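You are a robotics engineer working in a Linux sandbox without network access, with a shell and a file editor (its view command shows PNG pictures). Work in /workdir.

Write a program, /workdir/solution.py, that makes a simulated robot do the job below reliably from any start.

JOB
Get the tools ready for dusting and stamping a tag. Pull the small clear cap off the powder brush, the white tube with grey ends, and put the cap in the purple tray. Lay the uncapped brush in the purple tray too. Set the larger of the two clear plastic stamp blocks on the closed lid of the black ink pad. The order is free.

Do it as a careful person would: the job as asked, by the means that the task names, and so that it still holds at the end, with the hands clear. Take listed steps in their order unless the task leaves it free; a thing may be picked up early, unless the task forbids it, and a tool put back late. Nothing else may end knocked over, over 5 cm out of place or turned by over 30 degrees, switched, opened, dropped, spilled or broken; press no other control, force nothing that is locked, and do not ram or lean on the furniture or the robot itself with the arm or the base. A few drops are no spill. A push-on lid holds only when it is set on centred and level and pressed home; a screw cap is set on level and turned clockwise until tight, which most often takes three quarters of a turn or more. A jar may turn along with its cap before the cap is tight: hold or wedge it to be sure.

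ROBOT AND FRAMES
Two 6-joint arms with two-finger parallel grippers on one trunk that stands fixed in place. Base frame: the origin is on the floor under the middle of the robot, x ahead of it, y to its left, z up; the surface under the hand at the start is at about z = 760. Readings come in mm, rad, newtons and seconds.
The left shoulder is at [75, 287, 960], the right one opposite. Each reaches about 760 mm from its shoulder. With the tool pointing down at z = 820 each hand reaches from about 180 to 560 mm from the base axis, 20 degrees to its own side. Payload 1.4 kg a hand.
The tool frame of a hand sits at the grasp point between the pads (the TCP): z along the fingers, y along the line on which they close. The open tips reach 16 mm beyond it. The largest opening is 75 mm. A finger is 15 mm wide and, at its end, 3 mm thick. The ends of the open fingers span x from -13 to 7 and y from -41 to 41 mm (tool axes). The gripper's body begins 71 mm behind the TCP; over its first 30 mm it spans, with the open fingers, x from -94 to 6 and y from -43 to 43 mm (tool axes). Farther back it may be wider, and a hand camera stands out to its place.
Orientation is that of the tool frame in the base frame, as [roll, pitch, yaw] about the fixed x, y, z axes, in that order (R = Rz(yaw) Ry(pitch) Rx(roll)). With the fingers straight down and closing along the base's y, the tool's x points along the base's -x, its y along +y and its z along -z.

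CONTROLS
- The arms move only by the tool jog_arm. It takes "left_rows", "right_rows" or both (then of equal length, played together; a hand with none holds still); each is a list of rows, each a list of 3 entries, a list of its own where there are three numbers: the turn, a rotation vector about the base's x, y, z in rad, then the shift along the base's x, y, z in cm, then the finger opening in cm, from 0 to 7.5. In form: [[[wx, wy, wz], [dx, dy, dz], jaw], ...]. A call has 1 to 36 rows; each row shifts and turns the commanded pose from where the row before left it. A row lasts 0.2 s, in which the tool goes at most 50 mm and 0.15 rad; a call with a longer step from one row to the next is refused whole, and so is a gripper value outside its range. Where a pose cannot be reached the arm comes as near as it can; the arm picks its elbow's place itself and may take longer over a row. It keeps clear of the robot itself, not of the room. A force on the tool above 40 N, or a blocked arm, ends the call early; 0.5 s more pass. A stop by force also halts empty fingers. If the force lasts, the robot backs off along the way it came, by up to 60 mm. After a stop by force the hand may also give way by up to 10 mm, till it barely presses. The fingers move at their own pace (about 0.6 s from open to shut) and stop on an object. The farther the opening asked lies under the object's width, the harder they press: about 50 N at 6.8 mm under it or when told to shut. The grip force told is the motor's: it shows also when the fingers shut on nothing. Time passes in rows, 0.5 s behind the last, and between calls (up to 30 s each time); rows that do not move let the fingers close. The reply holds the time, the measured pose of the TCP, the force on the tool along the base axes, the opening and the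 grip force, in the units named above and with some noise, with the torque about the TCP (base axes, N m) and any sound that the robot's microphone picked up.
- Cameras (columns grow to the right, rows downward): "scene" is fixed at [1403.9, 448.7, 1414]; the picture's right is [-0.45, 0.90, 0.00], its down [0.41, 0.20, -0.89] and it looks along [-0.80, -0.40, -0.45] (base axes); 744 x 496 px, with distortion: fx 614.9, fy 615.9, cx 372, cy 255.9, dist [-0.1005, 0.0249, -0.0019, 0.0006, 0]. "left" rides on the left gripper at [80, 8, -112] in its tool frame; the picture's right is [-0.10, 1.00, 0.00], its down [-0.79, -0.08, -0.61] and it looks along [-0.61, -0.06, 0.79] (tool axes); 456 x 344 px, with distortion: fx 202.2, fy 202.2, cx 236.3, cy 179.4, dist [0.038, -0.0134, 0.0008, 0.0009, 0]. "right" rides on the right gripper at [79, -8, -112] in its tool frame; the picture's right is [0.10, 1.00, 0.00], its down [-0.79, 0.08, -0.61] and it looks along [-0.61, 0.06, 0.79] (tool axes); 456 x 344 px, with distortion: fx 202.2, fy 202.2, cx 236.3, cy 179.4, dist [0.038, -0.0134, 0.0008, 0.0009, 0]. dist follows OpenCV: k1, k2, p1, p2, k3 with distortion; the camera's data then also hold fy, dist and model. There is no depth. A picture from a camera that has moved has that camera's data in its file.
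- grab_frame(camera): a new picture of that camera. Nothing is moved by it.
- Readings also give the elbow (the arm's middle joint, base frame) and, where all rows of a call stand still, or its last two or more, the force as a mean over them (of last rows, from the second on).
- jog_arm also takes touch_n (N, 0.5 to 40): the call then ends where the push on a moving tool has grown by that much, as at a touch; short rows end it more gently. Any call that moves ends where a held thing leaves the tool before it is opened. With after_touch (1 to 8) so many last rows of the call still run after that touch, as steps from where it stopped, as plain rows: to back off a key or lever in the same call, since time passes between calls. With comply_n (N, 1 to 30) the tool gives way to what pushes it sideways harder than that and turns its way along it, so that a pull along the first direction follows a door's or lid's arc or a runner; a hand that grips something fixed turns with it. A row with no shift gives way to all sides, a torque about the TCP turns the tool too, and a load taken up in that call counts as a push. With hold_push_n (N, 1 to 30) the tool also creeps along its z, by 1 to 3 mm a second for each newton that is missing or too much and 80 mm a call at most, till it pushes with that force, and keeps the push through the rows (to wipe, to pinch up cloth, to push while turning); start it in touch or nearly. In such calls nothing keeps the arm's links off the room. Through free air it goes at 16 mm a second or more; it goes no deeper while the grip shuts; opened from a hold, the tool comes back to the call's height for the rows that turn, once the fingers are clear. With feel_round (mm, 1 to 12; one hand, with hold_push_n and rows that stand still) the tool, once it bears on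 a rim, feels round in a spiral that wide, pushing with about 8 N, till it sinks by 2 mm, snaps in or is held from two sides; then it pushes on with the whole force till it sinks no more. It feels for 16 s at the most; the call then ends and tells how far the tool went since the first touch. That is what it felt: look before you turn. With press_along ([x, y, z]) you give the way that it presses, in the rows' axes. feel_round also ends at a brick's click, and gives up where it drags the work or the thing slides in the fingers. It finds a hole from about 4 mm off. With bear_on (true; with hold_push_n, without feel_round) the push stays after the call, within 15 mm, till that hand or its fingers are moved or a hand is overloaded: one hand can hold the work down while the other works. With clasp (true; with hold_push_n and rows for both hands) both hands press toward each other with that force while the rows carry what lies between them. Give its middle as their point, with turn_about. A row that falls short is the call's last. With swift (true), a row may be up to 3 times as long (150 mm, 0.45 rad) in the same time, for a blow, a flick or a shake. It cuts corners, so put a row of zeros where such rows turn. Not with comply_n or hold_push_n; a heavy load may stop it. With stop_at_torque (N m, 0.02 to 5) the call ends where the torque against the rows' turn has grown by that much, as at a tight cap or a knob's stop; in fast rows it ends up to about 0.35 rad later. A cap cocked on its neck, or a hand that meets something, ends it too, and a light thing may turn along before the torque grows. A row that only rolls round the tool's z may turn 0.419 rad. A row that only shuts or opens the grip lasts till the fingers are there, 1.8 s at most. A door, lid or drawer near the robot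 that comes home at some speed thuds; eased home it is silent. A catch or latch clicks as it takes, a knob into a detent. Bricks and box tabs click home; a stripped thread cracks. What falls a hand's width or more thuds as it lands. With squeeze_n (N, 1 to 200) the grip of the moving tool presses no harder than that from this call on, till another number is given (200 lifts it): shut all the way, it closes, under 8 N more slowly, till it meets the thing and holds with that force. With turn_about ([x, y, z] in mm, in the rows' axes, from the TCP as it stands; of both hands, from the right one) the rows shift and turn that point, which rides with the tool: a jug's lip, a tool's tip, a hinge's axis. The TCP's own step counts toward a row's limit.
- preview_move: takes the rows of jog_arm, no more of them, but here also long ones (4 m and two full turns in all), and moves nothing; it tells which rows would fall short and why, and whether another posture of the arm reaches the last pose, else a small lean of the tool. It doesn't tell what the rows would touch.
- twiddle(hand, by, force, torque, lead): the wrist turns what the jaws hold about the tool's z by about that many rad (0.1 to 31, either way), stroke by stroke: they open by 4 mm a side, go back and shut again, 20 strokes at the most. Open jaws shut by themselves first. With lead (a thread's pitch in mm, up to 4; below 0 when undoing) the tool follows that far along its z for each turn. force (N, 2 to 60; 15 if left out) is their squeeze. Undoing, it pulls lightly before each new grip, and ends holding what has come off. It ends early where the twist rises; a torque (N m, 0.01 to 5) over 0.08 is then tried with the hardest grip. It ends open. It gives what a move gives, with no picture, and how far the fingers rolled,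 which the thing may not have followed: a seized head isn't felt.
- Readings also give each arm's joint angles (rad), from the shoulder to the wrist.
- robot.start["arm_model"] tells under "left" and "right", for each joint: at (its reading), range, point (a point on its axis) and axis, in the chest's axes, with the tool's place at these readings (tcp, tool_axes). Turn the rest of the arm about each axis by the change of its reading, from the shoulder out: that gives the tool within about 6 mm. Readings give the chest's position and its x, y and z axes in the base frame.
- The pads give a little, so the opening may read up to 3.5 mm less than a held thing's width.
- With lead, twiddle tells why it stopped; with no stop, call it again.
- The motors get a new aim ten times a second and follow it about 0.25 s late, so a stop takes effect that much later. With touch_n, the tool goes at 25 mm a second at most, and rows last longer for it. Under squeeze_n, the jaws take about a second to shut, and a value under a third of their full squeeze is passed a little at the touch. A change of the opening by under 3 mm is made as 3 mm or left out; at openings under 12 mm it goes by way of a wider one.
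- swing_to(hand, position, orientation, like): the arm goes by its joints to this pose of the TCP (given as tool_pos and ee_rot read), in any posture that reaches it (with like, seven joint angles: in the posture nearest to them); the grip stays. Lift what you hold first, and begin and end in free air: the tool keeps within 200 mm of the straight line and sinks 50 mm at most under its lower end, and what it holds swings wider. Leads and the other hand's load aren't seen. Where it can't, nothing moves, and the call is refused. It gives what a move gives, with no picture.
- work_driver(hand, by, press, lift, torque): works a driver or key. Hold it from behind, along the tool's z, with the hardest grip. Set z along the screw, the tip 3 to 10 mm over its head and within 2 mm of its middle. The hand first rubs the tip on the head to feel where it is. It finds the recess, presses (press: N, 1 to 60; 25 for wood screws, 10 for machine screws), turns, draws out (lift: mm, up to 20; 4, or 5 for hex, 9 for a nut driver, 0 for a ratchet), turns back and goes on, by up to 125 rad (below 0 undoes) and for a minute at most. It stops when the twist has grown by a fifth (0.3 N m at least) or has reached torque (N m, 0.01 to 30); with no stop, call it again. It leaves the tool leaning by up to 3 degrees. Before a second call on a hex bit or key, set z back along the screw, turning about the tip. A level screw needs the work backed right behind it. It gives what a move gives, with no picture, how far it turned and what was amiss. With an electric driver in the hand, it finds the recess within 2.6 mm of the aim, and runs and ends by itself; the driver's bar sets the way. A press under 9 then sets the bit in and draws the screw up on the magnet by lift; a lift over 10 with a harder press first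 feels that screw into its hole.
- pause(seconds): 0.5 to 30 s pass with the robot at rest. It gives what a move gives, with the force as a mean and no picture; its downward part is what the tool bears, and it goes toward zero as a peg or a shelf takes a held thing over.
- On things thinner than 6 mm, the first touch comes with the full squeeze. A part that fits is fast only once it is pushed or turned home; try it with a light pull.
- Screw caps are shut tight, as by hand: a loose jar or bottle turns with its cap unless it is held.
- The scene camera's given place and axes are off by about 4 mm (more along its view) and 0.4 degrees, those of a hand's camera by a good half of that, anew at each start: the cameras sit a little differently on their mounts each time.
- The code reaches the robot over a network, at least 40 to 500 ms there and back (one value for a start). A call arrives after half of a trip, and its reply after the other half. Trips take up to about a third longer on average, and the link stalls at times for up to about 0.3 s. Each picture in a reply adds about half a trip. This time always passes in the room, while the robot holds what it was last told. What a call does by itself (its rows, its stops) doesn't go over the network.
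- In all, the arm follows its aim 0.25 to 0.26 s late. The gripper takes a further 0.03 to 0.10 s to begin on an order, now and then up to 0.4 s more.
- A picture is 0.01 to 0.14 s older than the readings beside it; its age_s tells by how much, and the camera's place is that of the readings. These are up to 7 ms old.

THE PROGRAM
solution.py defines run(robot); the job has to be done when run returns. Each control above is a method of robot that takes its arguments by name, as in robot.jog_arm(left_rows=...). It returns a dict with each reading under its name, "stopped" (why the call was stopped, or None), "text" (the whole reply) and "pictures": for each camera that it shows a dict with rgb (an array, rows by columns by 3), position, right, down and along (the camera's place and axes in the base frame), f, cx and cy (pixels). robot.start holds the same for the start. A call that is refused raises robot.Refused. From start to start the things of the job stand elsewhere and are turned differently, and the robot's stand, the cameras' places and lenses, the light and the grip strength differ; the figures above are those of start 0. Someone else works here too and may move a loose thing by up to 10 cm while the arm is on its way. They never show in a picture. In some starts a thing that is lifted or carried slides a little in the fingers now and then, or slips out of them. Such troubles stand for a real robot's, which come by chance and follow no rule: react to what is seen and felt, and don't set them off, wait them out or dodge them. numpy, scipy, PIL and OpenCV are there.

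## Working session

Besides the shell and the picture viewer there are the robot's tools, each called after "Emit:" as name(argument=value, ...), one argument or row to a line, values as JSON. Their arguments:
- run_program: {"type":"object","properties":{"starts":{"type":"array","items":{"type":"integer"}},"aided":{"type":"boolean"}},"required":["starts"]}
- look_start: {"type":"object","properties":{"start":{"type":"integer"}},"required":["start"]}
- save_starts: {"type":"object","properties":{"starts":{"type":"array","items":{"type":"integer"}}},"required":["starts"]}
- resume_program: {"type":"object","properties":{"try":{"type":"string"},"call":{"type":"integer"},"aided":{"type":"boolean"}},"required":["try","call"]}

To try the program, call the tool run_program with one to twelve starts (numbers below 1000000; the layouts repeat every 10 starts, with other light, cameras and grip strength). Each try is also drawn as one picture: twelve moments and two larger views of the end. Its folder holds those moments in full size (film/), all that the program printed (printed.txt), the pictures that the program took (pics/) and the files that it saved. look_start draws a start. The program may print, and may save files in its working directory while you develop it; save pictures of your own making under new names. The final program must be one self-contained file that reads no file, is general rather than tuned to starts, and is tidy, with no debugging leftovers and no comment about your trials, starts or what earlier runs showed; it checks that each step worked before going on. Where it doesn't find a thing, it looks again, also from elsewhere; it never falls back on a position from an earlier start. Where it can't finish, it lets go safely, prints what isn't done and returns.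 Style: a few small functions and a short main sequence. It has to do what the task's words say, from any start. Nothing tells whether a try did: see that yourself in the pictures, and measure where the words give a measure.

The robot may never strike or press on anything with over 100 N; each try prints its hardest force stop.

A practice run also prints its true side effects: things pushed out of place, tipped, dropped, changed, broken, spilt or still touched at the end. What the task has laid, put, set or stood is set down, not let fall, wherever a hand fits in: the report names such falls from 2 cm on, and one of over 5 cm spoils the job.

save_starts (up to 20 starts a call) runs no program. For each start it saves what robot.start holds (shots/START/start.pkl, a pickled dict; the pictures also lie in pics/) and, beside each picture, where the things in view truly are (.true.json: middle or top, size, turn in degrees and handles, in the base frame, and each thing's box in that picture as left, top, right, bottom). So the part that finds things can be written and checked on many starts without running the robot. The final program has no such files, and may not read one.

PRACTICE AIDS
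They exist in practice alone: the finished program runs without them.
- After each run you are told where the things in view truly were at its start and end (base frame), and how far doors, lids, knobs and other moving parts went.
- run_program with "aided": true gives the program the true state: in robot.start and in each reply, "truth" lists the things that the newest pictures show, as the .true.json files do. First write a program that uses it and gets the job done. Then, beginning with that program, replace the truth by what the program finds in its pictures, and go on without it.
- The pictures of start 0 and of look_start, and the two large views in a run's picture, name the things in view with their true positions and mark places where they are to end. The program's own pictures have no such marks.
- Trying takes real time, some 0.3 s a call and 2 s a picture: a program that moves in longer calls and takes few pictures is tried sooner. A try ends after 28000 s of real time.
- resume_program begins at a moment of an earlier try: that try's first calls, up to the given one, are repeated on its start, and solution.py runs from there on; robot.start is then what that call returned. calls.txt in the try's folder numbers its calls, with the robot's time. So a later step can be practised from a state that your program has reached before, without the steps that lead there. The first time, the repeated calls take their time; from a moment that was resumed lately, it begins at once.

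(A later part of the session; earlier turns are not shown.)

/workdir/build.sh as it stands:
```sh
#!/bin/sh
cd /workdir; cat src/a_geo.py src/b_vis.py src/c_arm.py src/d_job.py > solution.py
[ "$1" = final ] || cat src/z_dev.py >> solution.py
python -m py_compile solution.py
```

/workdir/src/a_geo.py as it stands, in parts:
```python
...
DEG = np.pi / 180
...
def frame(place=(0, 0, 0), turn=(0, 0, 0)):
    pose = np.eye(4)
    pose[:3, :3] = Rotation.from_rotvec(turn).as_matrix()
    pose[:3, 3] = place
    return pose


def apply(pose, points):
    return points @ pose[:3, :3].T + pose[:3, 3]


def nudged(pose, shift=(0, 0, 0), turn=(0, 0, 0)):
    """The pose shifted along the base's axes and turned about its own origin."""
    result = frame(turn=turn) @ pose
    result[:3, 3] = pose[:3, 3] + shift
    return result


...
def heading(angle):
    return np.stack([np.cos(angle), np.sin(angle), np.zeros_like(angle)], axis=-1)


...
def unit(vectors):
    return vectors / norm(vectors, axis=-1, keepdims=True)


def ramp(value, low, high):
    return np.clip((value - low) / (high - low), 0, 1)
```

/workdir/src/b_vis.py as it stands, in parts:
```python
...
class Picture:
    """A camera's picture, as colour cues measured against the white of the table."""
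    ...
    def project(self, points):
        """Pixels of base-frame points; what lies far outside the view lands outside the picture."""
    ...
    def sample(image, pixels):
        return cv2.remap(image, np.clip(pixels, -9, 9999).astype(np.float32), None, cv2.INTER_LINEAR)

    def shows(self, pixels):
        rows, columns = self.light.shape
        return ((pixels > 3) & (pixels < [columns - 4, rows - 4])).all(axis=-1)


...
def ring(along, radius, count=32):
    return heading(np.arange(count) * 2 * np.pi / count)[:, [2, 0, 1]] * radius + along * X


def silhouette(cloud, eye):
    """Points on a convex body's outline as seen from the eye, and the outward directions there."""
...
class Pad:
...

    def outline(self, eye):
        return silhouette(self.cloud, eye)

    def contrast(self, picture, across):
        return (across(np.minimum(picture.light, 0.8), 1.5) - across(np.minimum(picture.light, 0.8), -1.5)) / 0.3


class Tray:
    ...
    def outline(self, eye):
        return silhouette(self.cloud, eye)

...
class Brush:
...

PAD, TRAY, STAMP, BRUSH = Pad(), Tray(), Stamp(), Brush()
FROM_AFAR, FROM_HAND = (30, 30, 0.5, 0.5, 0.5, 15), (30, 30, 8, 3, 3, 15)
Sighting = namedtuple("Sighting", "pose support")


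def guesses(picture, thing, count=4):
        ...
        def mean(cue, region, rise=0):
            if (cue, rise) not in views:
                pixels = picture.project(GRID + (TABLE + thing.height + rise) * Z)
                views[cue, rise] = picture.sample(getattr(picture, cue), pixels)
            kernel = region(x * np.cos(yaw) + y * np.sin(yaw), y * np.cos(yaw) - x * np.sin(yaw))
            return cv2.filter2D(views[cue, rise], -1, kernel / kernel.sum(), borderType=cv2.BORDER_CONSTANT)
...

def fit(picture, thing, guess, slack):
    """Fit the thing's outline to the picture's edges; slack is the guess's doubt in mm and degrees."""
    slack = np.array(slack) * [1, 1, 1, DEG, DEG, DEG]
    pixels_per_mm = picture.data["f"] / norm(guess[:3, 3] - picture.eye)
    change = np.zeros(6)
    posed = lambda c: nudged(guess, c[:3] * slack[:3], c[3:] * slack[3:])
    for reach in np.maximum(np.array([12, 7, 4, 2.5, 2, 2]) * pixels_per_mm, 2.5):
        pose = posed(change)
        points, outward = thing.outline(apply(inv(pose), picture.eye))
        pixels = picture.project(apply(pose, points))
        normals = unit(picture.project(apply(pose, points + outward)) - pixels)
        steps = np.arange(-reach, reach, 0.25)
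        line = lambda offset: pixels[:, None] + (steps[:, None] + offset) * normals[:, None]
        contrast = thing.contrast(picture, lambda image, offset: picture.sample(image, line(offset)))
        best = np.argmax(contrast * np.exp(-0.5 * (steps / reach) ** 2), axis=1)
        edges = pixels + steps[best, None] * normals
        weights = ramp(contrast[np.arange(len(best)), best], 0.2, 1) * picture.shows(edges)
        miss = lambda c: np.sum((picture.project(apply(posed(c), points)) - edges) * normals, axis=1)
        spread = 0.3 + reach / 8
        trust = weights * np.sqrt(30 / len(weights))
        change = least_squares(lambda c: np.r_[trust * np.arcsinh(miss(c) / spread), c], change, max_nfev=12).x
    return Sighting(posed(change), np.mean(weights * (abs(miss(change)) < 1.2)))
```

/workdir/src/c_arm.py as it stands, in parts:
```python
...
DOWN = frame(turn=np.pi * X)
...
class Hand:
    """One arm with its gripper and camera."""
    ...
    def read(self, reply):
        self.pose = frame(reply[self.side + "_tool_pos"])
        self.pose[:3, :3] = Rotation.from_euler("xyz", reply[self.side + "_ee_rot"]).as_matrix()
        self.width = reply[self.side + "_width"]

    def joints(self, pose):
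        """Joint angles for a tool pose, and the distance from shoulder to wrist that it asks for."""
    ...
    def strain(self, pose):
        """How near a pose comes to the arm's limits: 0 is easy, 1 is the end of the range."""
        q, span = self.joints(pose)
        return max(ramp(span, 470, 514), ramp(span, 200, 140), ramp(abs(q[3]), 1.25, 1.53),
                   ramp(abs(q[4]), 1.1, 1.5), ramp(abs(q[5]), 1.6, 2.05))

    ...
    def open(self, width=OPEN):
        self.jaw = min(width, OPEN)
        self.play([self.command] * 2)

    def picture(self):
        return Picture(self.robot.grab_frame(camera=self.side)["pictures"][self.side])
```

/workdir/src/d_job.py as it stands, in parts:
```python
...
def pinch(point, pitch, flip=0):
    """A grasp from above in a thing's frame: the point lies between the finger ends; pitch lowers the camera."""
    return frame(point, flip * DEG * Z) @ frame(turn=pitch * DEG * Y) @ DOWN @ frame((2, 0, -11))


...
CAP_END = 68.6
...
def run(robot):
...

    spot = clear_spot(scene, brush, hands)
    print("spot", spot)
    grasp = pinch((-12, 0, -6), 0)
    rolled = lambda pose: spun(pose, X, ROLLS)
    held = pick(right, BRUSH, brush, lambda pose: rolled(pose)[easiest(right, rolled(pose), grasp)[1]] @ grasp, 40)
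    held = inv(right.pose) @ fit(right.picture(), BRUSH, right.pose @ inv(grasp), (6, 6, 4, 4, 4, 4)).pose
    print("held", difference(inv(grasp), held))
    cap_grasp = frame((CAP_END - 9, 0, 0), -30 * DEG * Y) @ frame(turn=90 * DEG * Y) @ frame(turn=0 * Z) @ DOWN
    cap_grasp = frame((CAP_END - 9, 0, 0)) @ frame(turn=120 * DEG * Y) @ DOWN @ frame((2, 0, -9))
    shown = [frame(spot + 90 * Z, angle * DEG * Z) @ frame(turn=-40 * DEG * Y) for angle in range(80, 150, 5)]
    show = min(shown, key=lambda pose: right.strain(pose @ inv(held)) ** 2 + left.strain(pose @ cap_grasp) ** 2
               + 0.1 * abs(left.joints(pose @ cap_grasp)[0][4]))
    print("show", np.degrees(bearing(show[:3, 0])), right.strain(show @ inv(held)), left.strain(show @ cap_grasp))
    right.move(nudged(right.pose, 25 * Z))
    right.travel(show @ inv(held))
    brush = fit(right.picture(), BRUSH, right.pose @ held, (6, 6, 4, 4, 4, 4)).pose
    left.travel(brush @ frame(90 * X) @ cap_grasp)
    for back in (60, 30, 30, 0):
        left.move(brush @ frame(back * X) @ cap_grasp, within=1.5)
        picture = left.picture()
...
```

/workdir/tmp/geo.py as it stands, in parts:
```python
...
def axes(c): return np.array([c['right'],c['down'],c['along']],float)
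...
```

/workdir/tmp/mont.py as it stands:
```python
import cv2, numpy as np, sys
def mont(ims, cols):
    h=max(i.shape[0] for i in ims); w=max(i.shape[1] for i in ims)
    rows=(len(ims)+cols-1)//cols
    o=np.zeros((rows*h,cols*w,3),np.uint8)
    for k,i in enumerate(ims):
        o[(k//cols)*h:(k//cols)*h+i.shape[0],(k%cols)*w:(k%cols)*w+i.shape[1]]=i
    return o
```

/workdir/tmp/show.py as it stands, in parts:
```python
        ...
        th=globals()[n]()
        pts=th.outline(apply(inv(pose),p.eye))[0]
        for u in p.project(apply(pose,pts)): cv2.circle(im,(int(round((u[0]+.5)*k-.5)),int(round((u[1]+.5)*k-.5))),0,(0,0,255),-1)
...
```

View /workdir/tmp/m0.png

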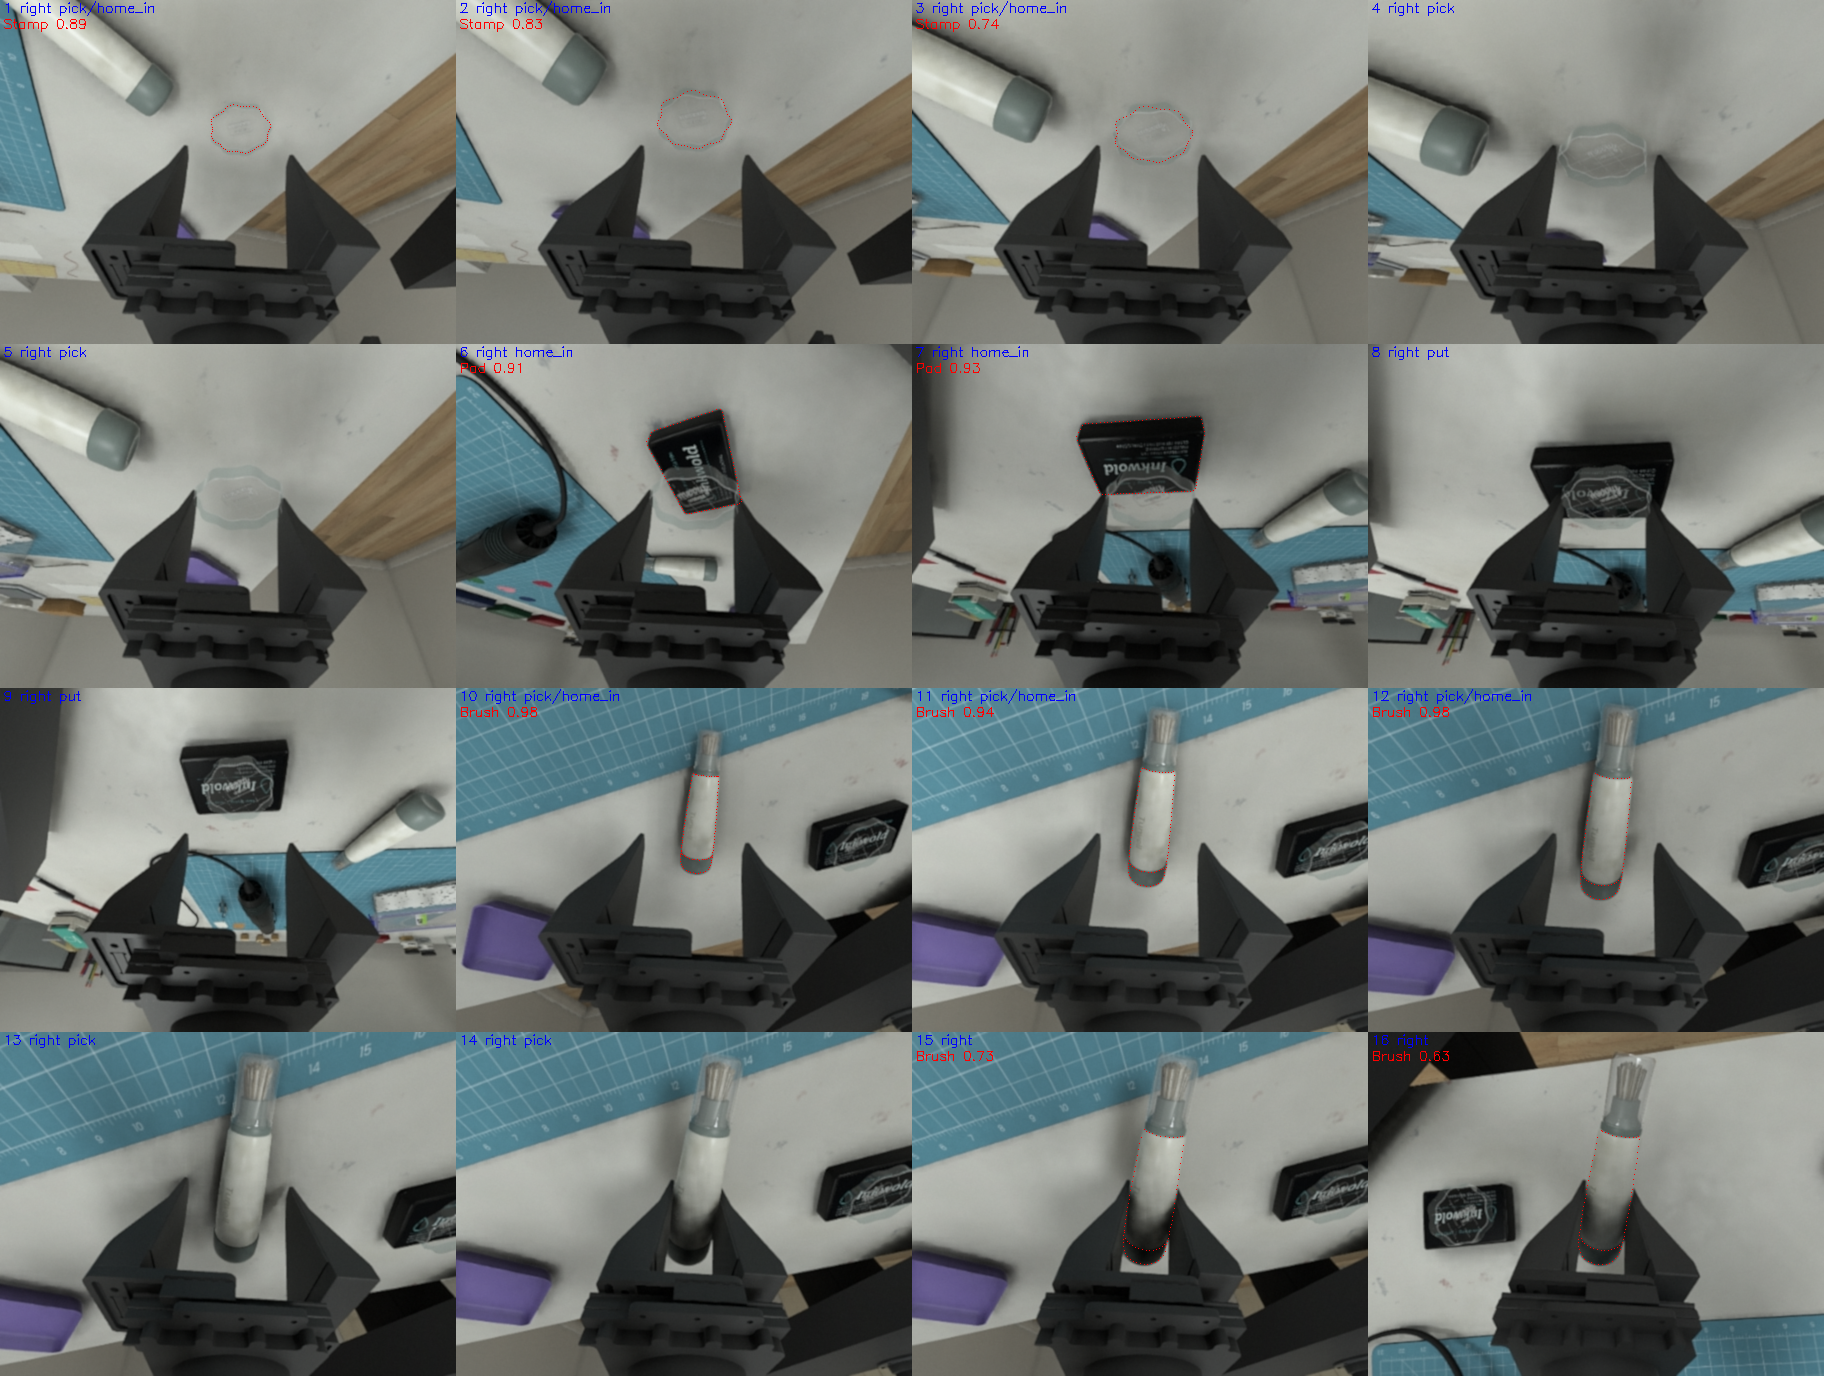

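```bash
cd /workdir && cat > tmp/off.py <<'EOF'
import sys, pickle, os; sys.path.insert(0,'/workdir/tmp')
exec(open('/workdir/src/a_geo.py').read()+open('/workdir/src/b_vis.py').read()+open('/workdir/src/c_arm.py').read()+open('/workdir/src/d_job.py').read())
np.set_printoptions(precision=2, suppress=True, linewidth=160)
class R: start=pickle.load(open('/workdir/shots/0/start.pkl','rb'))
left,right=Hand(R,'left'),Hand(R,'right')
EOF
cat > tmp/t1.py <<'EOF'
exec(open('/workdir/tmp/off.py').read())
L=pickle.load(open('runs/005_start0/log.pkl','rb'))
brush=L[16]['fits'][-1][2]; print(brush)
cap_grasp = frame((CAP_END - 9, 0, 0)) @ frame(turn=120 * DEG * Y) @ DOWN @ frame((2, 0, -9))
for b in (0,30,60,90):
    p=brush@frame(b*X)@cap_grasp; print(b,p[:3,3],p[:3,2],p[:3,0],left.joints(p),left.strain(p))
for k,v in R.start['arm_model']['left'].items():
    print(k, v if k!='joints' else '')
EOF
python tmp/t1.py
```

```text
[[ -0.44  -0.82   0.36 392.05]
 [  0.66  -0.57  -0.5  -68.59]
 [  0.61   0.02   0.79 844.69]
 [  0.     0.     0.     1.  ]]
0 [360.78 -21.85 880.52] [ 0.56 -0.82 -0.14] [-0.09  0.1  -0.99] (array([-0.73,  0.45,  2.62, -1.36, -0.24,  0.02]), np.float64(191.64077554880666)) 0.3968761924487902
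30 [347.66  -2.13 898.94] [ 0.56 -0.82 -0.14] [-0.09  0.1  -0.99] (array([-0.71,  0.31,  2.71, -1.31, -0.26,  0.02]), np.float64(169.49886494901537)) 0.5083522508497438
60 [334.53  17.58 917.35] [ 0.56 -0.82 -0.14] [-0.09  0.1  -0.99] (array([-0.68,  0.14,  2.79, -1.22, -0.29,  0.02]), np.float64(150.0323601803888)) 0.8327939969935201
90 [321.41  37.3  935.77] [ 0.56 -0.82 -0.14] [-0.09  0.1  -0.99] (array([-0.65, -0.06,  2.86, -1.08, -0.32,  0.03]), np.float64(134.38550664890641)) 1.0
at [0.70546, 0.16389, 0.0, 1.55491, 1.4186, 1.57481, 0.70389]
range [[-2.58309, 3.01942], [-1.53589, 2.05949], [0.0, 0.0], [0.03491, 3.05433], [-1.53589, 1.53589], [0.03491, 3.10669], [-2.05949, 2.05949]]
point [[60.0, 300.0, -40.9], [75.2, 287.0, 0.0], [75.2, 287.0, 0.0], [108.0, 259.1, 260.5], [299.2, 96.2, 283.7], [329.6, 70.5, 209.8], [299.7, 96.1, 174.4]]
axis [[0.0, 0.0, -1.0], [0.6483, 0.7613, 0.0], [0.0, 0.0, 0.0], [0.6483, 0.7613, 0.0], [0.6483, 0.7613, 0.0], [0.7613, -0.6483, 0.0041], [-0.0057, -0.0003, 1.0]]
slides [False, False, False, False, False, False, False]
tcp [256.4, 96.2, 43.1]
tool_axes [[-1.0, 0.0015, -0.0057], [0.0015, 1.0, 0.0003], [0.0057, 0.0003, -1.0]]
```

```bash
cd /workdir && cat > tmp/t1.py <<'EOF'
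exec(open('/workdir/tmp/off.py').read())
grasp = pinch((-12, 0, -6), 0)
for low in (30,20):
  cap_grasp = frame((CAP_END - 9, 0, 0)) @ frame(turn=(90+low) * DEG * Y) @ DOWN @ frame((2, 0, -9))
  for spot in ((395,-67),(430,-90),(460,-110)):
    for tilt in (40,50,60):
        out=[]
        for ang in range(80,141,15):
            pose=frame([*spot,850], ang * DEG * Z) @ frame(turn=-tilt * DEG * Y)
            sl=max(left.strain(pose@frame(b*X)@cap_grasp) for b in (0,60))
            out.append('%d: r%.2f l%.2f sp%d q4 %.2f'%(ang,right.strain(pose@grasp),sl,left.joints(pose@frame(60*X)@cap_grasp)[1],right.joints(pose@grasp)[0][4]))
        print(low,spot,tilt,' | '.join(out))
EOF
python tmp/t1.py
```

```text
30 (395, -67) 40 80: r1.00 l0.65 sp350 q4 0.62 | 95: r0.35 l0.03 sp252 q4 0.69 | 110: r0.00 l0.11 sp193 q4 0.69 | 125: r0.00 l0.66 sp160 q4 0.65 | 140: r0.94 l0.66 sp160 q4 0.57
30 (395, -67) 50 80: r1.00 l0.19 sp376 q4 0.78 | 95: r0.29 l0.00 sp294 q4 0.87 | 110: r0.00 l0.00 sp240 q4 0.86 | 125: r0.17 l0.00 sp212 q4 0.79 | 140: r1.00 l0.00 sp212 q4 0.68
30 (395, -67) 60 80: r1.00 l0.00 sp402 q4 0.94 | 95: r0.28 l0.00 sp338 q4 1.04 | 110: r0.00 l0.00 sp295 q4 1.02 | 125: r0.75 l0.00 sp273 q4 0.92 | 140: r1.00 l0.00 sp273 q4 0.78
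30 (430, -90) 40 80: r0.92 l0.61 sp382 q4 0.65 | 95: r0.13 l0.00 sp291 q4 0.70 | 110: r0.00 l0.00 sp233 q4 0.68 | 125: r0.39 l0.00 sp200 q4 0.63 | 140: r1.00 l0.04 sp197 q4 0.54
30 (430, -90) 50 80: r0.96 l0.16 sp411 q4 0.82 | 95: r0.03 l0.00 sp331 q4 0.87 | 110: r0.00 l0.00 sp278 q4 0.84 | 125: r0.92 l0.00 sp249 q4 0.76 | 140: r1.00 l0.00 sp247 q4 0.65
30 (430, -90) 60 80: r1.00 l0.00 sp438 q4 0.98 | 95: r0.00 l0.00 sp375 q4 1.05 | 110: r0.00 l0.00 sp331 q4 1.00 | 125: r1.00 l0.00 sp308 q4 0.88 | 140: r1.00 l0.00 sp307 q4 0.74
30 (460, -110) 40 80: r0.74 l0.58 sp411 q4 0.67 | 95: r0.00 l0.00 sp325 q4 0.70 | 110: r0.00 l0.00 sp268 q4 0.67 | 125: r1.00 l0.00 sp234 q4 0.61 | 140: r1.00 l0.00 sp231 q4 0.52
30 (460, -110) 50 80: r0.76 l0.14 sp442 q4 0.84 | 95: r0.00 l0.00 sp363 q4 0.87 | 110: r0.00 l0.00 sp311 q4 0.83 | 125: r1.00 l0.00 sp282 q4 0.74 | 140: r1.00 l0.00 sp279 q4 0.62
30 (460, -110) 60 80: r0.87 l0.01 sp470 q4 1.01 | 95: r0.00 l0.00 sp407 q4 1.05 | 110: r0.42 l0.00 sp363 q4 0.98 | 125: r1.00 l0.00 sp339 q4 0.85 | 140: r1.00 l0.00 sp337 q4 0.70
20 (395, -67) 40 80: r1.00 l0.23 sp374 q4 0.62 | 95: r0.35 l0.00 sp283 q4 0.69 | 110: r0.00 l0.00 sp224 q4 0.69 | 125: r0.00 l0.12 sp193 q4 0.65 | 140: r0.94 l0.11 sp193 q4 0.57
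20 (395, -67) 50 80: r1.00 l0.00 sp397 q4 0.78 | 95: r0.29 l0.00 sp327 q4 0.87 | 110: r0.00 l0.00 sp278 q4 0.86 | 125: r0.17 l0.00 sp252 q4 0.79 | 140: r1.00 l0.00 sp253 q4 0.68
20 (395, -67) 60 80: r1.00 l0.00 sp423 q4 0.94 | 95: r0.28 l0.00 sp372 q4 1.04 | 110: r0.00 l0.00 sp335 q4 1.02 | 125: r0.75 l0.00 sp316 q4 0.92 | 140: r1.00 l0.00 sp316 q4 0.78
20 (430, -90) 40 80: r0.92 l0.20 sp408 q4 0.65 | 95: r0.13 l0.00 sp320 q4 0.70 | 110: r0.00 l0.00 sp262 q4 0.68 | 125: r0.39 l0.00 sp230 q4 0.63 | 140: r1.00 l0.00 sp228 q4 0.54
20 (430, -90) 50 80: r0.96 l0.00 sp433 q4 0.82 | 95: r0.03 l0.00 sp363 q4 0.87 | 110: r0.00 l0.00 sp314 q4 0.84 | 125: r0.92 l0.00 sp288 q4 0.76 | 140: r1.00 l0.00 sp286 q4 0.65
20 (430, -90) 60 80: r1.00 l0.00 sp460 q4 0.98 | 95: r0.00 l0.00 sp408 q4 1.05 | 110: r0.00 l0.00 sp370 q4 1.00 | 125: r1.00 l0.00 sp350 q4 0.88 | 140: r1.00 l0.00 sp349 q4 0.74
20 (460, -110) 40 80: r0.74 l0.18 sp439 q4 0.67 | 95: r0.00 l0.00 sp353 q4 0.70 | 110: r0.00 l0.00 sp295 q4 0.67 | 125: r1.00 l0.00 sp263 q4 0.61 | 140: r1.00 l0.00 sp260 q4 0.52
20 (460, -110) 50 80: r0.76 l0.00 sp464 q4 0.84 | 95: r0.00 l0.00 sp395 q4 0.87 | 110: r0.00 l0.00 sp346 q4 0.83 | 125: r1.00 l0.00 sp319 q4 0.74 | 140: r1.00 l0.00 sp316 q4 0.62
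20 (460, -110) 60 80: r0.87 l0.51 sp492 q4 1.01 | 95: r0.00 l0.00 sp439 q4 1.05 | 110: r0.42 l0.00 sp402 q4 0.98 | 125: r1.00 l0.00 sp381 q4 0.85 | 140: r1.00 l0.00 sp379 q4 0.70
```

```bash
cd /workdir && python - <<'EOF'
s=open('src/d_job.py').read()
s=s.replace('''    cap_grasp = frame((CAP_END - 9, 0, 0), -30 * DEG * Y) @ frame(turn=90 * DEG * Y) @ frame(turn=0 * Z) @ DOWN
''','')
s=s.replace('''frame(turn=-40 * DEG * Y) for angle in range(80, 150, 5)]
    show = min(shown, key=lambda pose: right.strain(pose @ inv(held)) ** 2 + left.strain(pose @ cap_grasp) ** 2
               + 0.1 * abs(left.joints(pose @ cap_grasp)[0][4]))''','''frame(turn=-45 * DEG * Y) for angle in range(80, 150, 5)]
    show = min(shown, key=lambda pose: right.strain(pose @ inv(held)) ** 2 + left.strain(pose @ cap_grasp) ** 2
               + left.strain(pose @ frame(90 * X) @ cap_grasp) ** 2 + 0.1 * abs(left.joints(pose @ cap_grasp)[0][4]))''')
open('src/d_job.py','w').write(s)
EOF
./build.sh
```

```text
(no output)
```

Emit:
run_program(
  starts=[0],
  aided=true,
)

```text
start 0: the program crashed; ended at 98 s after 71 calls; force stops 0; side effects: powder brush is still touched; picture: runs/006_start0/film.png
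truly, at the start (base frame, mm): anti-static powder brush middle [472.0, -137.0, 776.0], turned -143.0 degrees; powder tray top [607.0, 162.0, 763.0], turned 84.0 degrees; large clear stamp middle [394.0, -18.0, 766.0], turned 178.0 degrees; ink pad lid middle [290.0, -191.0, 772.0], turned -135.0 degrees; gel pen middle [162.0, -621.0, 764.0], turned -137.0 degrees; heat tool cord middle [399.0, -616.0, 768.0]; tweezer arm middle [489.0, -485.0, 768.0], turned to -0.0 degrees (shut 0.0, open 4.0); cross-lock tweezers middle [507.0, -493.0, 770.0], turned -51.0 degrees; gel pen middle [226.0, -704.0, 764.0], turned -128.0 degrees; heat tool middle [539.0, -397.0, 792.0], turned -35.0 degrees; watermark ink pad middle [290.0, -191.0, 767.0], turned -135.0 degrees; heat tool switch middle [531.0, -357.0, 792.0], turned to -0.0 degrees (shut 0.0, open -22.0); card strip middle [35.0, -672.0, 760.0], turned -132.0 degrees; card strip middle [81.0, -718.0, 760.0], turned -137.0 degrees; wire stand middle [593.0, -435.0, 773.0], turned to -0.0 degrees (shut 0.0, open 62.0); brush cap middle [494.0, -187.0, 774.0], turned -143.0 degrees
truly, at the end (base frame, mm): anti-static powder brush middle [405.0, -76.0, 851.0], turned -39.0 degrees; powder tray top [607.0, 162.0, 763.0], turned 84.0 degrees; large clear stamp middle [290.0, -186.0, 784.0], turned 72.0 degrees; ink pad lid middle [290.0, -191.0, 772.0], turned -135.0 degrees; brush cap middle [395.0, -39.0, 890.0], turned -39.0 degrees; watermark ink pad middle [290.0, -191.0, 767.0], turned -135.0 degrees; powder tray middle [607.0, 162.0, 770.0], turned 84.0 degrees; heat tool switch middle [531.0, -357.0, 792.0], turned to -0.0 degrees (shut 0.0, open -22.0); heat tool middle [539.0, -397.0, 792.0], turned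 -35.0 degrees; powder box lid middle [741.0, -151.0, 815.0], turned -108.0 degrees; right powder box latch middle [712.0, -239.0, 811.0], turned to -0.0 degrees (shut 0.0, open 100.0); embossing powder box middle [741.0, -151.0, 789.0], turned -108.0 degrees; craft mat middle [672.0, -318.0, 761.0], turned -135.0 degrees; left powder box latch middle [770.0, -63.0, 811.0], turned to -0.0 degrees (shut 0.0, open 100.0); wire stand middle [593.0, -435.0, 773.0], turned to -0.0 degrees (shut 0.0, open 62.0); cross-lock tweezers middle [507.0, -493.0, 770.0], turned -51.0 degrees
truly, parts that move: tweezer arm turns from 0 (shut) to 4 (open) degrees: -0 at the start, -0 to -0 on the way, -0 at the end; heat tool switch turns from 0 (shut) to -22 (open) degrees: -0 at the start, -0 to -0 on the way, -0 at the end; wire stand turns from 0 (shut) to 62 (open) degrees: -0 at the start, -0 to -0 on the way, -0 at the end; right powder box latch turns from 0 (shut) to 100 (open) degrees: -0 at the start, -0 to -0 on the way, -0 at the end; left powder box latch turns from 0 (shut) to 100 (open) degrees: -0 at the start, -0 to -0 on the way, -0 at the end
large stamp width 62.9
put: left [ 0.9  0.2 -4.6]
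spot [395.  -67.5 760. ]
brush width 30.7
held (array([-0.47,  2.36,  3.9 ]), array([-0.01, -0.01,  0.03]))
show 115.0 0.0 0.0
60 0.63761526 (array([  4.8 , -15.66,   8.82]), array([-0.22, -0.04, -0.08]))
30 0.6282523 (array([-2.31,  6.7 , -4.18]), array([-0.21, -0.08, -0.  ]))
Traceback (most recent call last):
  File "solution.py", line 618, in run
    try: _run(Spy(robot))
         ~~~~^^^^^^^^^^^^
  File "solution.py", line 535, in run
    left.move(brush @ frame(back * X) @ cap_grasp, within=1.5)
    ~~~~~~~~~^^^^^^^^^^^^^^^^^^^^^^^^^^^^^^^^^^^^^^^^^^^^^^^^^
  File "solution.py", line 358, in move
    self.follow([nudged(self.pose, shift * s, turn * s) for s in np.arange(1, count + 1) / count])
    ~~~~~~~~~~~^^^^^^^^^^^^^^^^^^^^^^^^^^^^^^^^^^^^^^^^^^^^^^^^^^^^^^^^^^^^^^^^^^^^^^^^^^^^^^^^^^^
  File "solution.py", line 351, in follow
    self.play(poses)
    ~~~~~~~~~^^^^^^^
  File "solution.py", line 333, in play
    reply = self.robot.jog_arm(**{self.side + "_rows": rows[first:first + 36]}, **options)
  File "solution.py", line 607, in call
    r = getattr(self.r, name)(**k)
Refused: row 1 steps farther than a row can; nothing moved
```

```bash
cd /workdir && rm -f tmp/m0.png; OMP_NUM_THREADS=1 python tmp/show.py 006_start0 "range(16,19)" 3 m0 1.4; python - <<'EOF'
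exec(open('/workdir/tmp/off.py').read())
L=pickle.load(open('runs/006_start0/log.pkl','rb'))
for e in L[16:]:
    print(e['cam'],e['hands'])
    for f in e['fits']: print('  ',f[2][:3,3],f[2][:3,0],round(f[3],2))
    print([(t['name'],t.get('centre')) for t in e['truth'] if 'brush' in t['name']])
EOF
```

```text
19
right {'left': ([269.0, 379.8, 950.6], [3.138, 0.0, -3.14], 75.1), 'right': ([398.4, -80.9, 845.1], [3.131, -0.787, 2.042], 30.7)}
   [394.34 -66.57 843.56] [-0.3   0.67  0.68] 0.67
[('anti-static powder brush', [405.0, -75.0, 852.0]), ('brush cap', [395.0, -38.0, 890.0])]
left {'left': ([355.4, 22.1, 924.9], [3.138, 1.351, 1.992], 75.1), 'right': ([398.5, -81.6, 844.7], [3.133, -0.787, 2.039], 30.7)}
   [425.36 -73.72 832.62] [-0.31  0.65  0.69] 0.19
   [393.32 -76.17 826.77] [-0.21  0.72  0.67] 0.29
   [383.35 -98.61 840.14] [-0.25  0.69  0.68] 0.29
   [396.89 -46.94 843.91] [-0.34  0.68  0.65] 0.17
   [396.46 -77.07 845.9 ] [-0.22  0.73  0.65] 0.38
   [381.92 -92.38 841.91] [-0.29  0.69  0.66] 0.28
   [392.4  -38.82 862.12] [-0.24  0.8   0.54] 0.46
   [399.14 -82.23 852.37] [-0.27  0.83  0.5 ] 0.64
   [378.85 -86.11 851.35] [-0.37  0.66  0.66] 0.26
[('anti-static powder brush', [405.0, -76.0, 851.0]), ('brush cap', [395.0, -39.0, 890.0])]
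left {'left': ([369.2, 2.4, 889.6], [-1.918, 1.494, 3.135], 75.1), 'right': ([398.4, -81.7, 844.6], [3.135, -0.787, 2.039], 30.7)}
   [396.82 -75.53 848.19] [-0.3   0.91  0.29] 0.63
[('anti-static powder brush', [405.0, -76.0, 851.0]), ('brush cap', [395.0, -39.0, 890.0])]
```

View /workdir/tmp/m0.png

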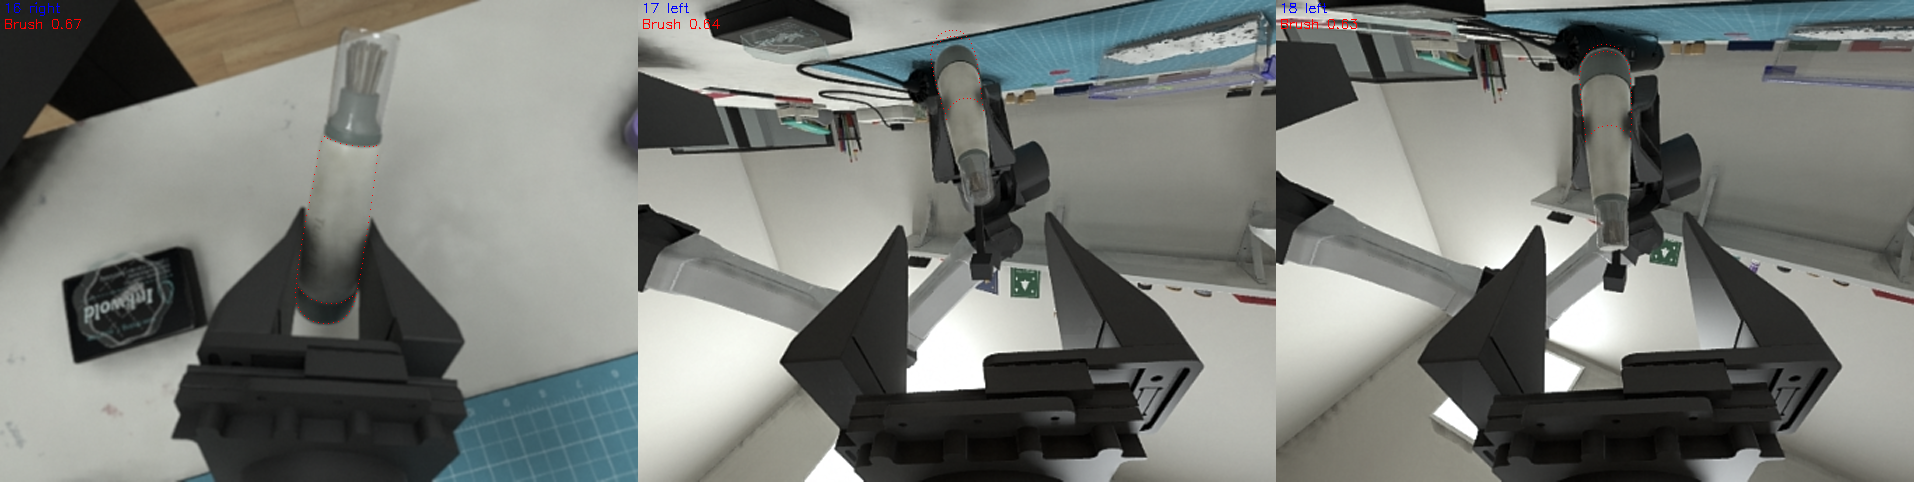

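```bash
cd /workdir && python - <<'EOF'
import pickle,cv2,numpy as np,sys
sys.path.insert(0,'tmp')
from mont import mont
L=pickle.load(open('runs/006_start0/log.pkl','rb'))
ims=[]
for i,(x,y) in ((16,(200,0)),(17,(170,10)),(18,(170,20))):
    im=cv2.cvtColor(L[i]['data']['rgb'],cv2.COLOR_RGB2BGR)[y:y+(250 if i==16 else 180),x:x+120]
    ims.append(cv2.resize(im,None,fx=4,fy=4,interpolation=cv2.INTER_CUBIC))
cv2.imwrite('tmp/m1.png',mont(ims,3))
EOF
```

```text
(no output)
```

View /workdir/tmp/m1.png

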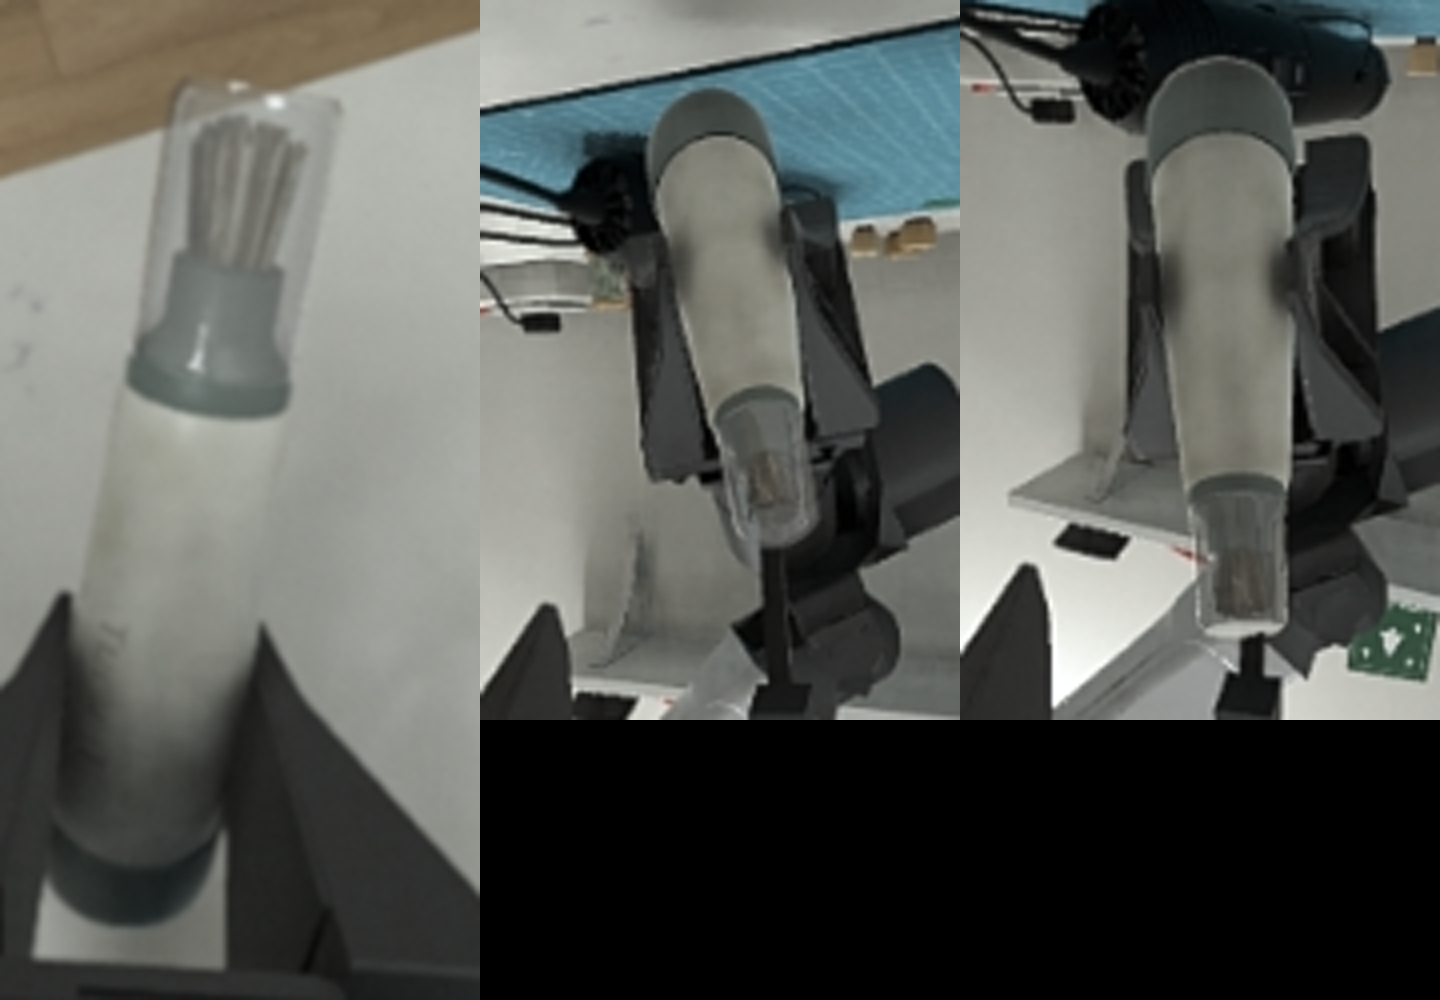

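```bash
cd /workdir && python - <<'EOF'
s=open('src/b_vis.py').read()
s=s.replace('''    def outline(self, eye):
        return silhouette(self.cloud, eye)

    def contrast(self, picture, across):
        return (across(np.minimum(picture.light, 0.8), 1.5) - across(np.minimum(picture.light, 0.8), -1.5)) / 0.3
''','''    def edges(self, eye):
        return [Edge(*silhouette(self.cloud, eye), self.rim, 30)]

    def rim(self, picture, across):
        return (np.minimum(across(picture.light, 1.5), 0.8) - across(picture.light, -1.5)) / 0.3
''')
s=s.replace('''    def outline(self, eye):
        return silhouette(self.cloud, eye)

    def contrast(self, picture, across):
        blue''','''    def edges(self, eye):
        return [Edge(*silhouette(self.cloud, eye), self.rim, 30)]

    def rim(self, picture, across):
        blue''')
s=s.replace('''    def outline(self, eye):
        angles = np.arange(64) * 2 * np.pi / 64
        return heading(angles) * (30.4 + 1.5 * np.cos(8 * angles))[:, None], heading(angles)

    def contrast(self, picture, across):''','''    def edges(self, eye):
        angles = np.arange(64) * 2 * np.pi / 64
        return [Edge(heading(angles) * (30.4 + 1.5 * np.cos(8 * angles))[:, None], heading(angles), self.wall, 30)]

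    def wall(self, picture, across):''')
a=s.index('''    def outline(self, eye):
        points, outward = silhouette(self.cloud, eye)
        keep''')
b=s.index('PAD, TRAY, STAMP, BRUSH =')
s=s[:a]+'''    def edges(self, eye):
        points, outward = silhouette(self.cloud, eye)
        side = points @ np.cross(X, eye) > 0
        edges = [Edge(points[part], outward[part], self.flank, 10) for part in (side & (points[:, 0] < 34), ~side & (points[:, 0] < 34))]
        for band in ring(-45, 17.9, 48), ring(36.5, 12.2, 48):
            facing = np.sum(unit(band * [0, 1, 1]) * unit(eye - band), axis=1)
            band = band[facing > facing.max() - 0.5]
            edges.append(Edge(band, unit(band * X), self.band, 8))
        return edges

    def flank(self, picture, across):
        shade = np.sqrt(picture.rgb)
        return norm(across(shade, 1.5) - across(shade, -1.5), axis=-1) / 0.12

    def band(self, picture, across):
        return (across(picture.log_light, -1.5) - across(picture.log_light, 1.5)) / 0.25


'''+s[b:]
s=s.replace('''Sighting = namedtuple("Sighting", "pose support")
''','''Sighting = namedtuple("Sighting", "pose support")
Edge = namedtuple("Edge", "points outward contrast weight")
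''')
a=s.index('def fit(picture')
s=s[:a]+'''def trace(picture, pose, edge, reach):
    """Where the picture shows a model edge: pixels, the directions across it, and how clear it is there."""
    pixels = picture.project(apply(pose, edge.points))
    normals = unit(picture.project(apply(pose, edge.points + edge.outward)) - pixels)
    steps = np.arange(-reach, reach, 0.25)
    line = lambda offset: pixels[:, None] + (steps[:, None] + offset) * normals[:, None]
    contrast = edge.contrast(picture, lambda image, offset: picture.sample(image, line(offset)))
    best = np.argmax(contrast * np.exp(-0.5 * (steps / reach) ** 2), axis=1)
    found = pixels + steps[best, None] * normals
    return found, normals, ramp(contrast[np.arange(len(best)), best], 0.2, 1) * picture.shows(found)


def fit(picture, thing, guess, slack):
    """Fit the thing's edges to the picture; slack is the guess's doubt in mm and degrees."""
    slack = np.array(slack) * [1, 1, 1, DEG, DEG, DEG]
    pixels_per_mm = picture.data["f"] / norm(guess[:3, 3] - picture.eye)
    change = np.zeros(6)
    posed = lambda c: nudged(guess, c[:3] * slack[:3], c[3:] * slack[3:])
    for reach in np.maximum(np.array([12, 7, 4, 2.5, 2, 2]) * pixels_per_mm, 2.5):
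        edges = thing.edges(apply(inv(posed(change)), picture.eye))
        found, normals, clear = map(np.concatenate, zip(*[trace(picture, posed(change), e, reach) for e in edges]))
        points = np.concatenate([edge.points for edge in edges])
        trust = clear * np.concatenate([np.full(len(e.points), np.sqrt(e.weight / len(e.points))) for e in edges])
        miss = lambda c: np.sum((picture.project(apply(posed(c), points)) - found) * normals, axis=1)
        change = least_squares(lambda c: np.r_[trust * np.arcsinh(miss(c) / (0.3 + reach / 8)), c], change, max_nfev=12).x
    hits = np.split(clear * (abs(miss(change)) < 1.2), np.cumsum([len(edge.points) for edge in edges])[:-1])
    return Sighting(posed(change), np.mean([np.sqrt(part.mean()) for part in hits]) ** 2)


def refit(picture, thing, guess, slack, spread):
    """The best of the fits from the guess and from places around it."""
    shifts = [spread * (i * picture.axes[0] + j * picture.axes[1]) for i in (0, -1, 1) for j in (0, -1, 1)]
    return max((fit(picture, thing, nudged(guess, shift), slack) for shift in shifts), key=lambda seen: seen.support)
'''
open('src/b_vis.py','w').write(s)
s=open('tmp/show.py').read()
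s=s.replace("pts=th.outline(apply(inv(pose),p.eye))[0]","pts=np.concatenate([e_.points for e_ in th.edges(apply(inv(pose),p.eye))])")
open('tmp/show.py','w').write(s)
EOF
cat >> tmp/off.py <<'EOF'
from mont import mont
def draw(p,items,k=1,crop=None,txt=''):
    im=cv2.cvtColor(p.data['rgb'],cv2.COLOR_RGB2BGR)
    if crop is None: x0=y0=0
    else:
        x0,y0=[int(max(0,min(c-crop/2,m-crop))) for c,m in zip(p.project(items[0][1][:3,3]),im.shape[1::-1])]; im=im[y0:y0+crop,x0:x0+crop]
    im=cv2.resize(im,None,fx=k,fy=k,interpolation=cv2.INTER_CUBIC)
    for (th,pose),col in zip(items,[(0,0,255),(0,200,0),(255,0,0),(0,200,255)]):
        pts=np.concatenate([e_.points for e_ in th.edges(apply(inv(pose),p.eye))])
        for u in p.project(apply(pose,pts)): cv2.circle(im,(int(round((u[0]-x0+.5)*k-.5)),int(round((u[1]-y0+.5)*k-.5))),int(k>2),col,-1)
    cv2.putText(im,txt,(3,12),0,0.45,(0,0,255),1)
    return im
def log(run): return pickle.load(open(f'/workdir/runs/{run}/log.pkl','rb'))
EOF
cat > tmp/t1.py <<'EOF'
exec(open('/workdir/tmp/off.py').read())
import time
L=log('006_start0'); ims=[]
p=Picture(L[16]['data']); s=fit(p,BRUSH,L[16]['fits'][0][1],(6,6,4,4,4,4)); print(s.pose[:3,3],s.pose[:3,0],s.support); ims.append(draw(p,[(BRUSH,s.pose)],2.5,240))
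g=s.pose
for i in (17,18):
    p=Picture(L[i]['data']); t=time.time()
    for sh in [14 * (a * p.axes[0] + j * p.axes[1]) for a in (0, -1, 1) for j in (0, -1, 1)]:
        s=fit(p,BRUSH,nudged(g,sh),(15,15,15,5,5,5)); print(i,s.pose[:3,3],s.pose[:3,0],apply(s.pose,55*X),round(s.support,2))
    s=refit(p,BRUSH,g,(15,15,15,5,5,5),14); print(time.time()-t); ims.append(draw(p,[(BRUSH,s.pose),(BRUSH,g)],2.5,240))
cv2.imwrite('tmp/m0.png',mont(ims,3))
EOF
rm tmp/m0.png; OMP_NUM_THREADS=1 python tmp/t1.py
```

```text
[394.28 -66.7  844.09] [-0.3   0.67  0.68] 0.7306917
17 [397.11 -80.77 842.75] [-0.24  0.81  0.54] [383.78 -36.31 872.25] 0.28
17 [394.77 -68.24 840.42] [-0.37  0.62  0.69] [374.23 -34.15 878.39] 0.14
17 [400.25 -81.41 863.25] [-0.19  0.68  0.71] [389.63 -44.24 902.38] 0.31
17 [379.43 -73.43 841.39] [-0.41  0.7   0.59] [356.84 -35.18 873.83] 0.19
17 [385.69 -90.62 822.45] [-0.32  0.66  0.68] [368.24 -54.2  859.77] 0.1
17 [377.72 -87.2  852.88] [-0.37  0.71  0.6 ] [357.11 -48.27 885.82] 0.25
17 [392.33 -40.19 851.28] [-0.34  0.77  0.54] [373.7    2.21 880.96] 0.23
17 [421.64 -67.63 834.72] [-0.2   0.72  0.66] [410.4  -27.83 870.97] 0.17
17 [389.03 -33.19 864.92] [-0.22  0.82  0.52] [376.73  12.11 893.6 ] 0.25
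1.2147438526153564
18 [387.9  -61.63 844.  ] [-0.33  0.61  0.72] [369.91 -28.   883.63] 0.3
18 [398.06 -81.36 830.6 ] [-0.28  0.79  0.55] [382.47 -38.   860.63] 0.32
18 [382.99 -42.79 856.91] [-0.25  0.74  0.62] [369.43  -1.98 891.2 ] 0.6
18 [386.71 -58.83 844.73] [-0.3   0.61  0.74] [370.07 -25.46 885.16] 0.25
18 [391.33 -74.52 831.13] [-0.27  0.8   0.54] [376.47 -30.79 861.  ] 0.24
18 [384.77 -57.97 859.55] [-0.31  0.64  0.7 ] [367.64 -22.7  898.11] 0.61
18 [424.08 -91.1  842.96] [-0.14  0.62  0.78] [416.28 -57.25 885.6 ] 0.36
18 [ 429.81 -104.33  834.48] [-0.25  0.75  0.61] [416.17 -62.82 867.9 ] 0.35
18 [383.49 -19.61 848.86] [-0.33  0.74  0.58] [365.25  21.18 880.93] 0.45
1.1836600303649902
```

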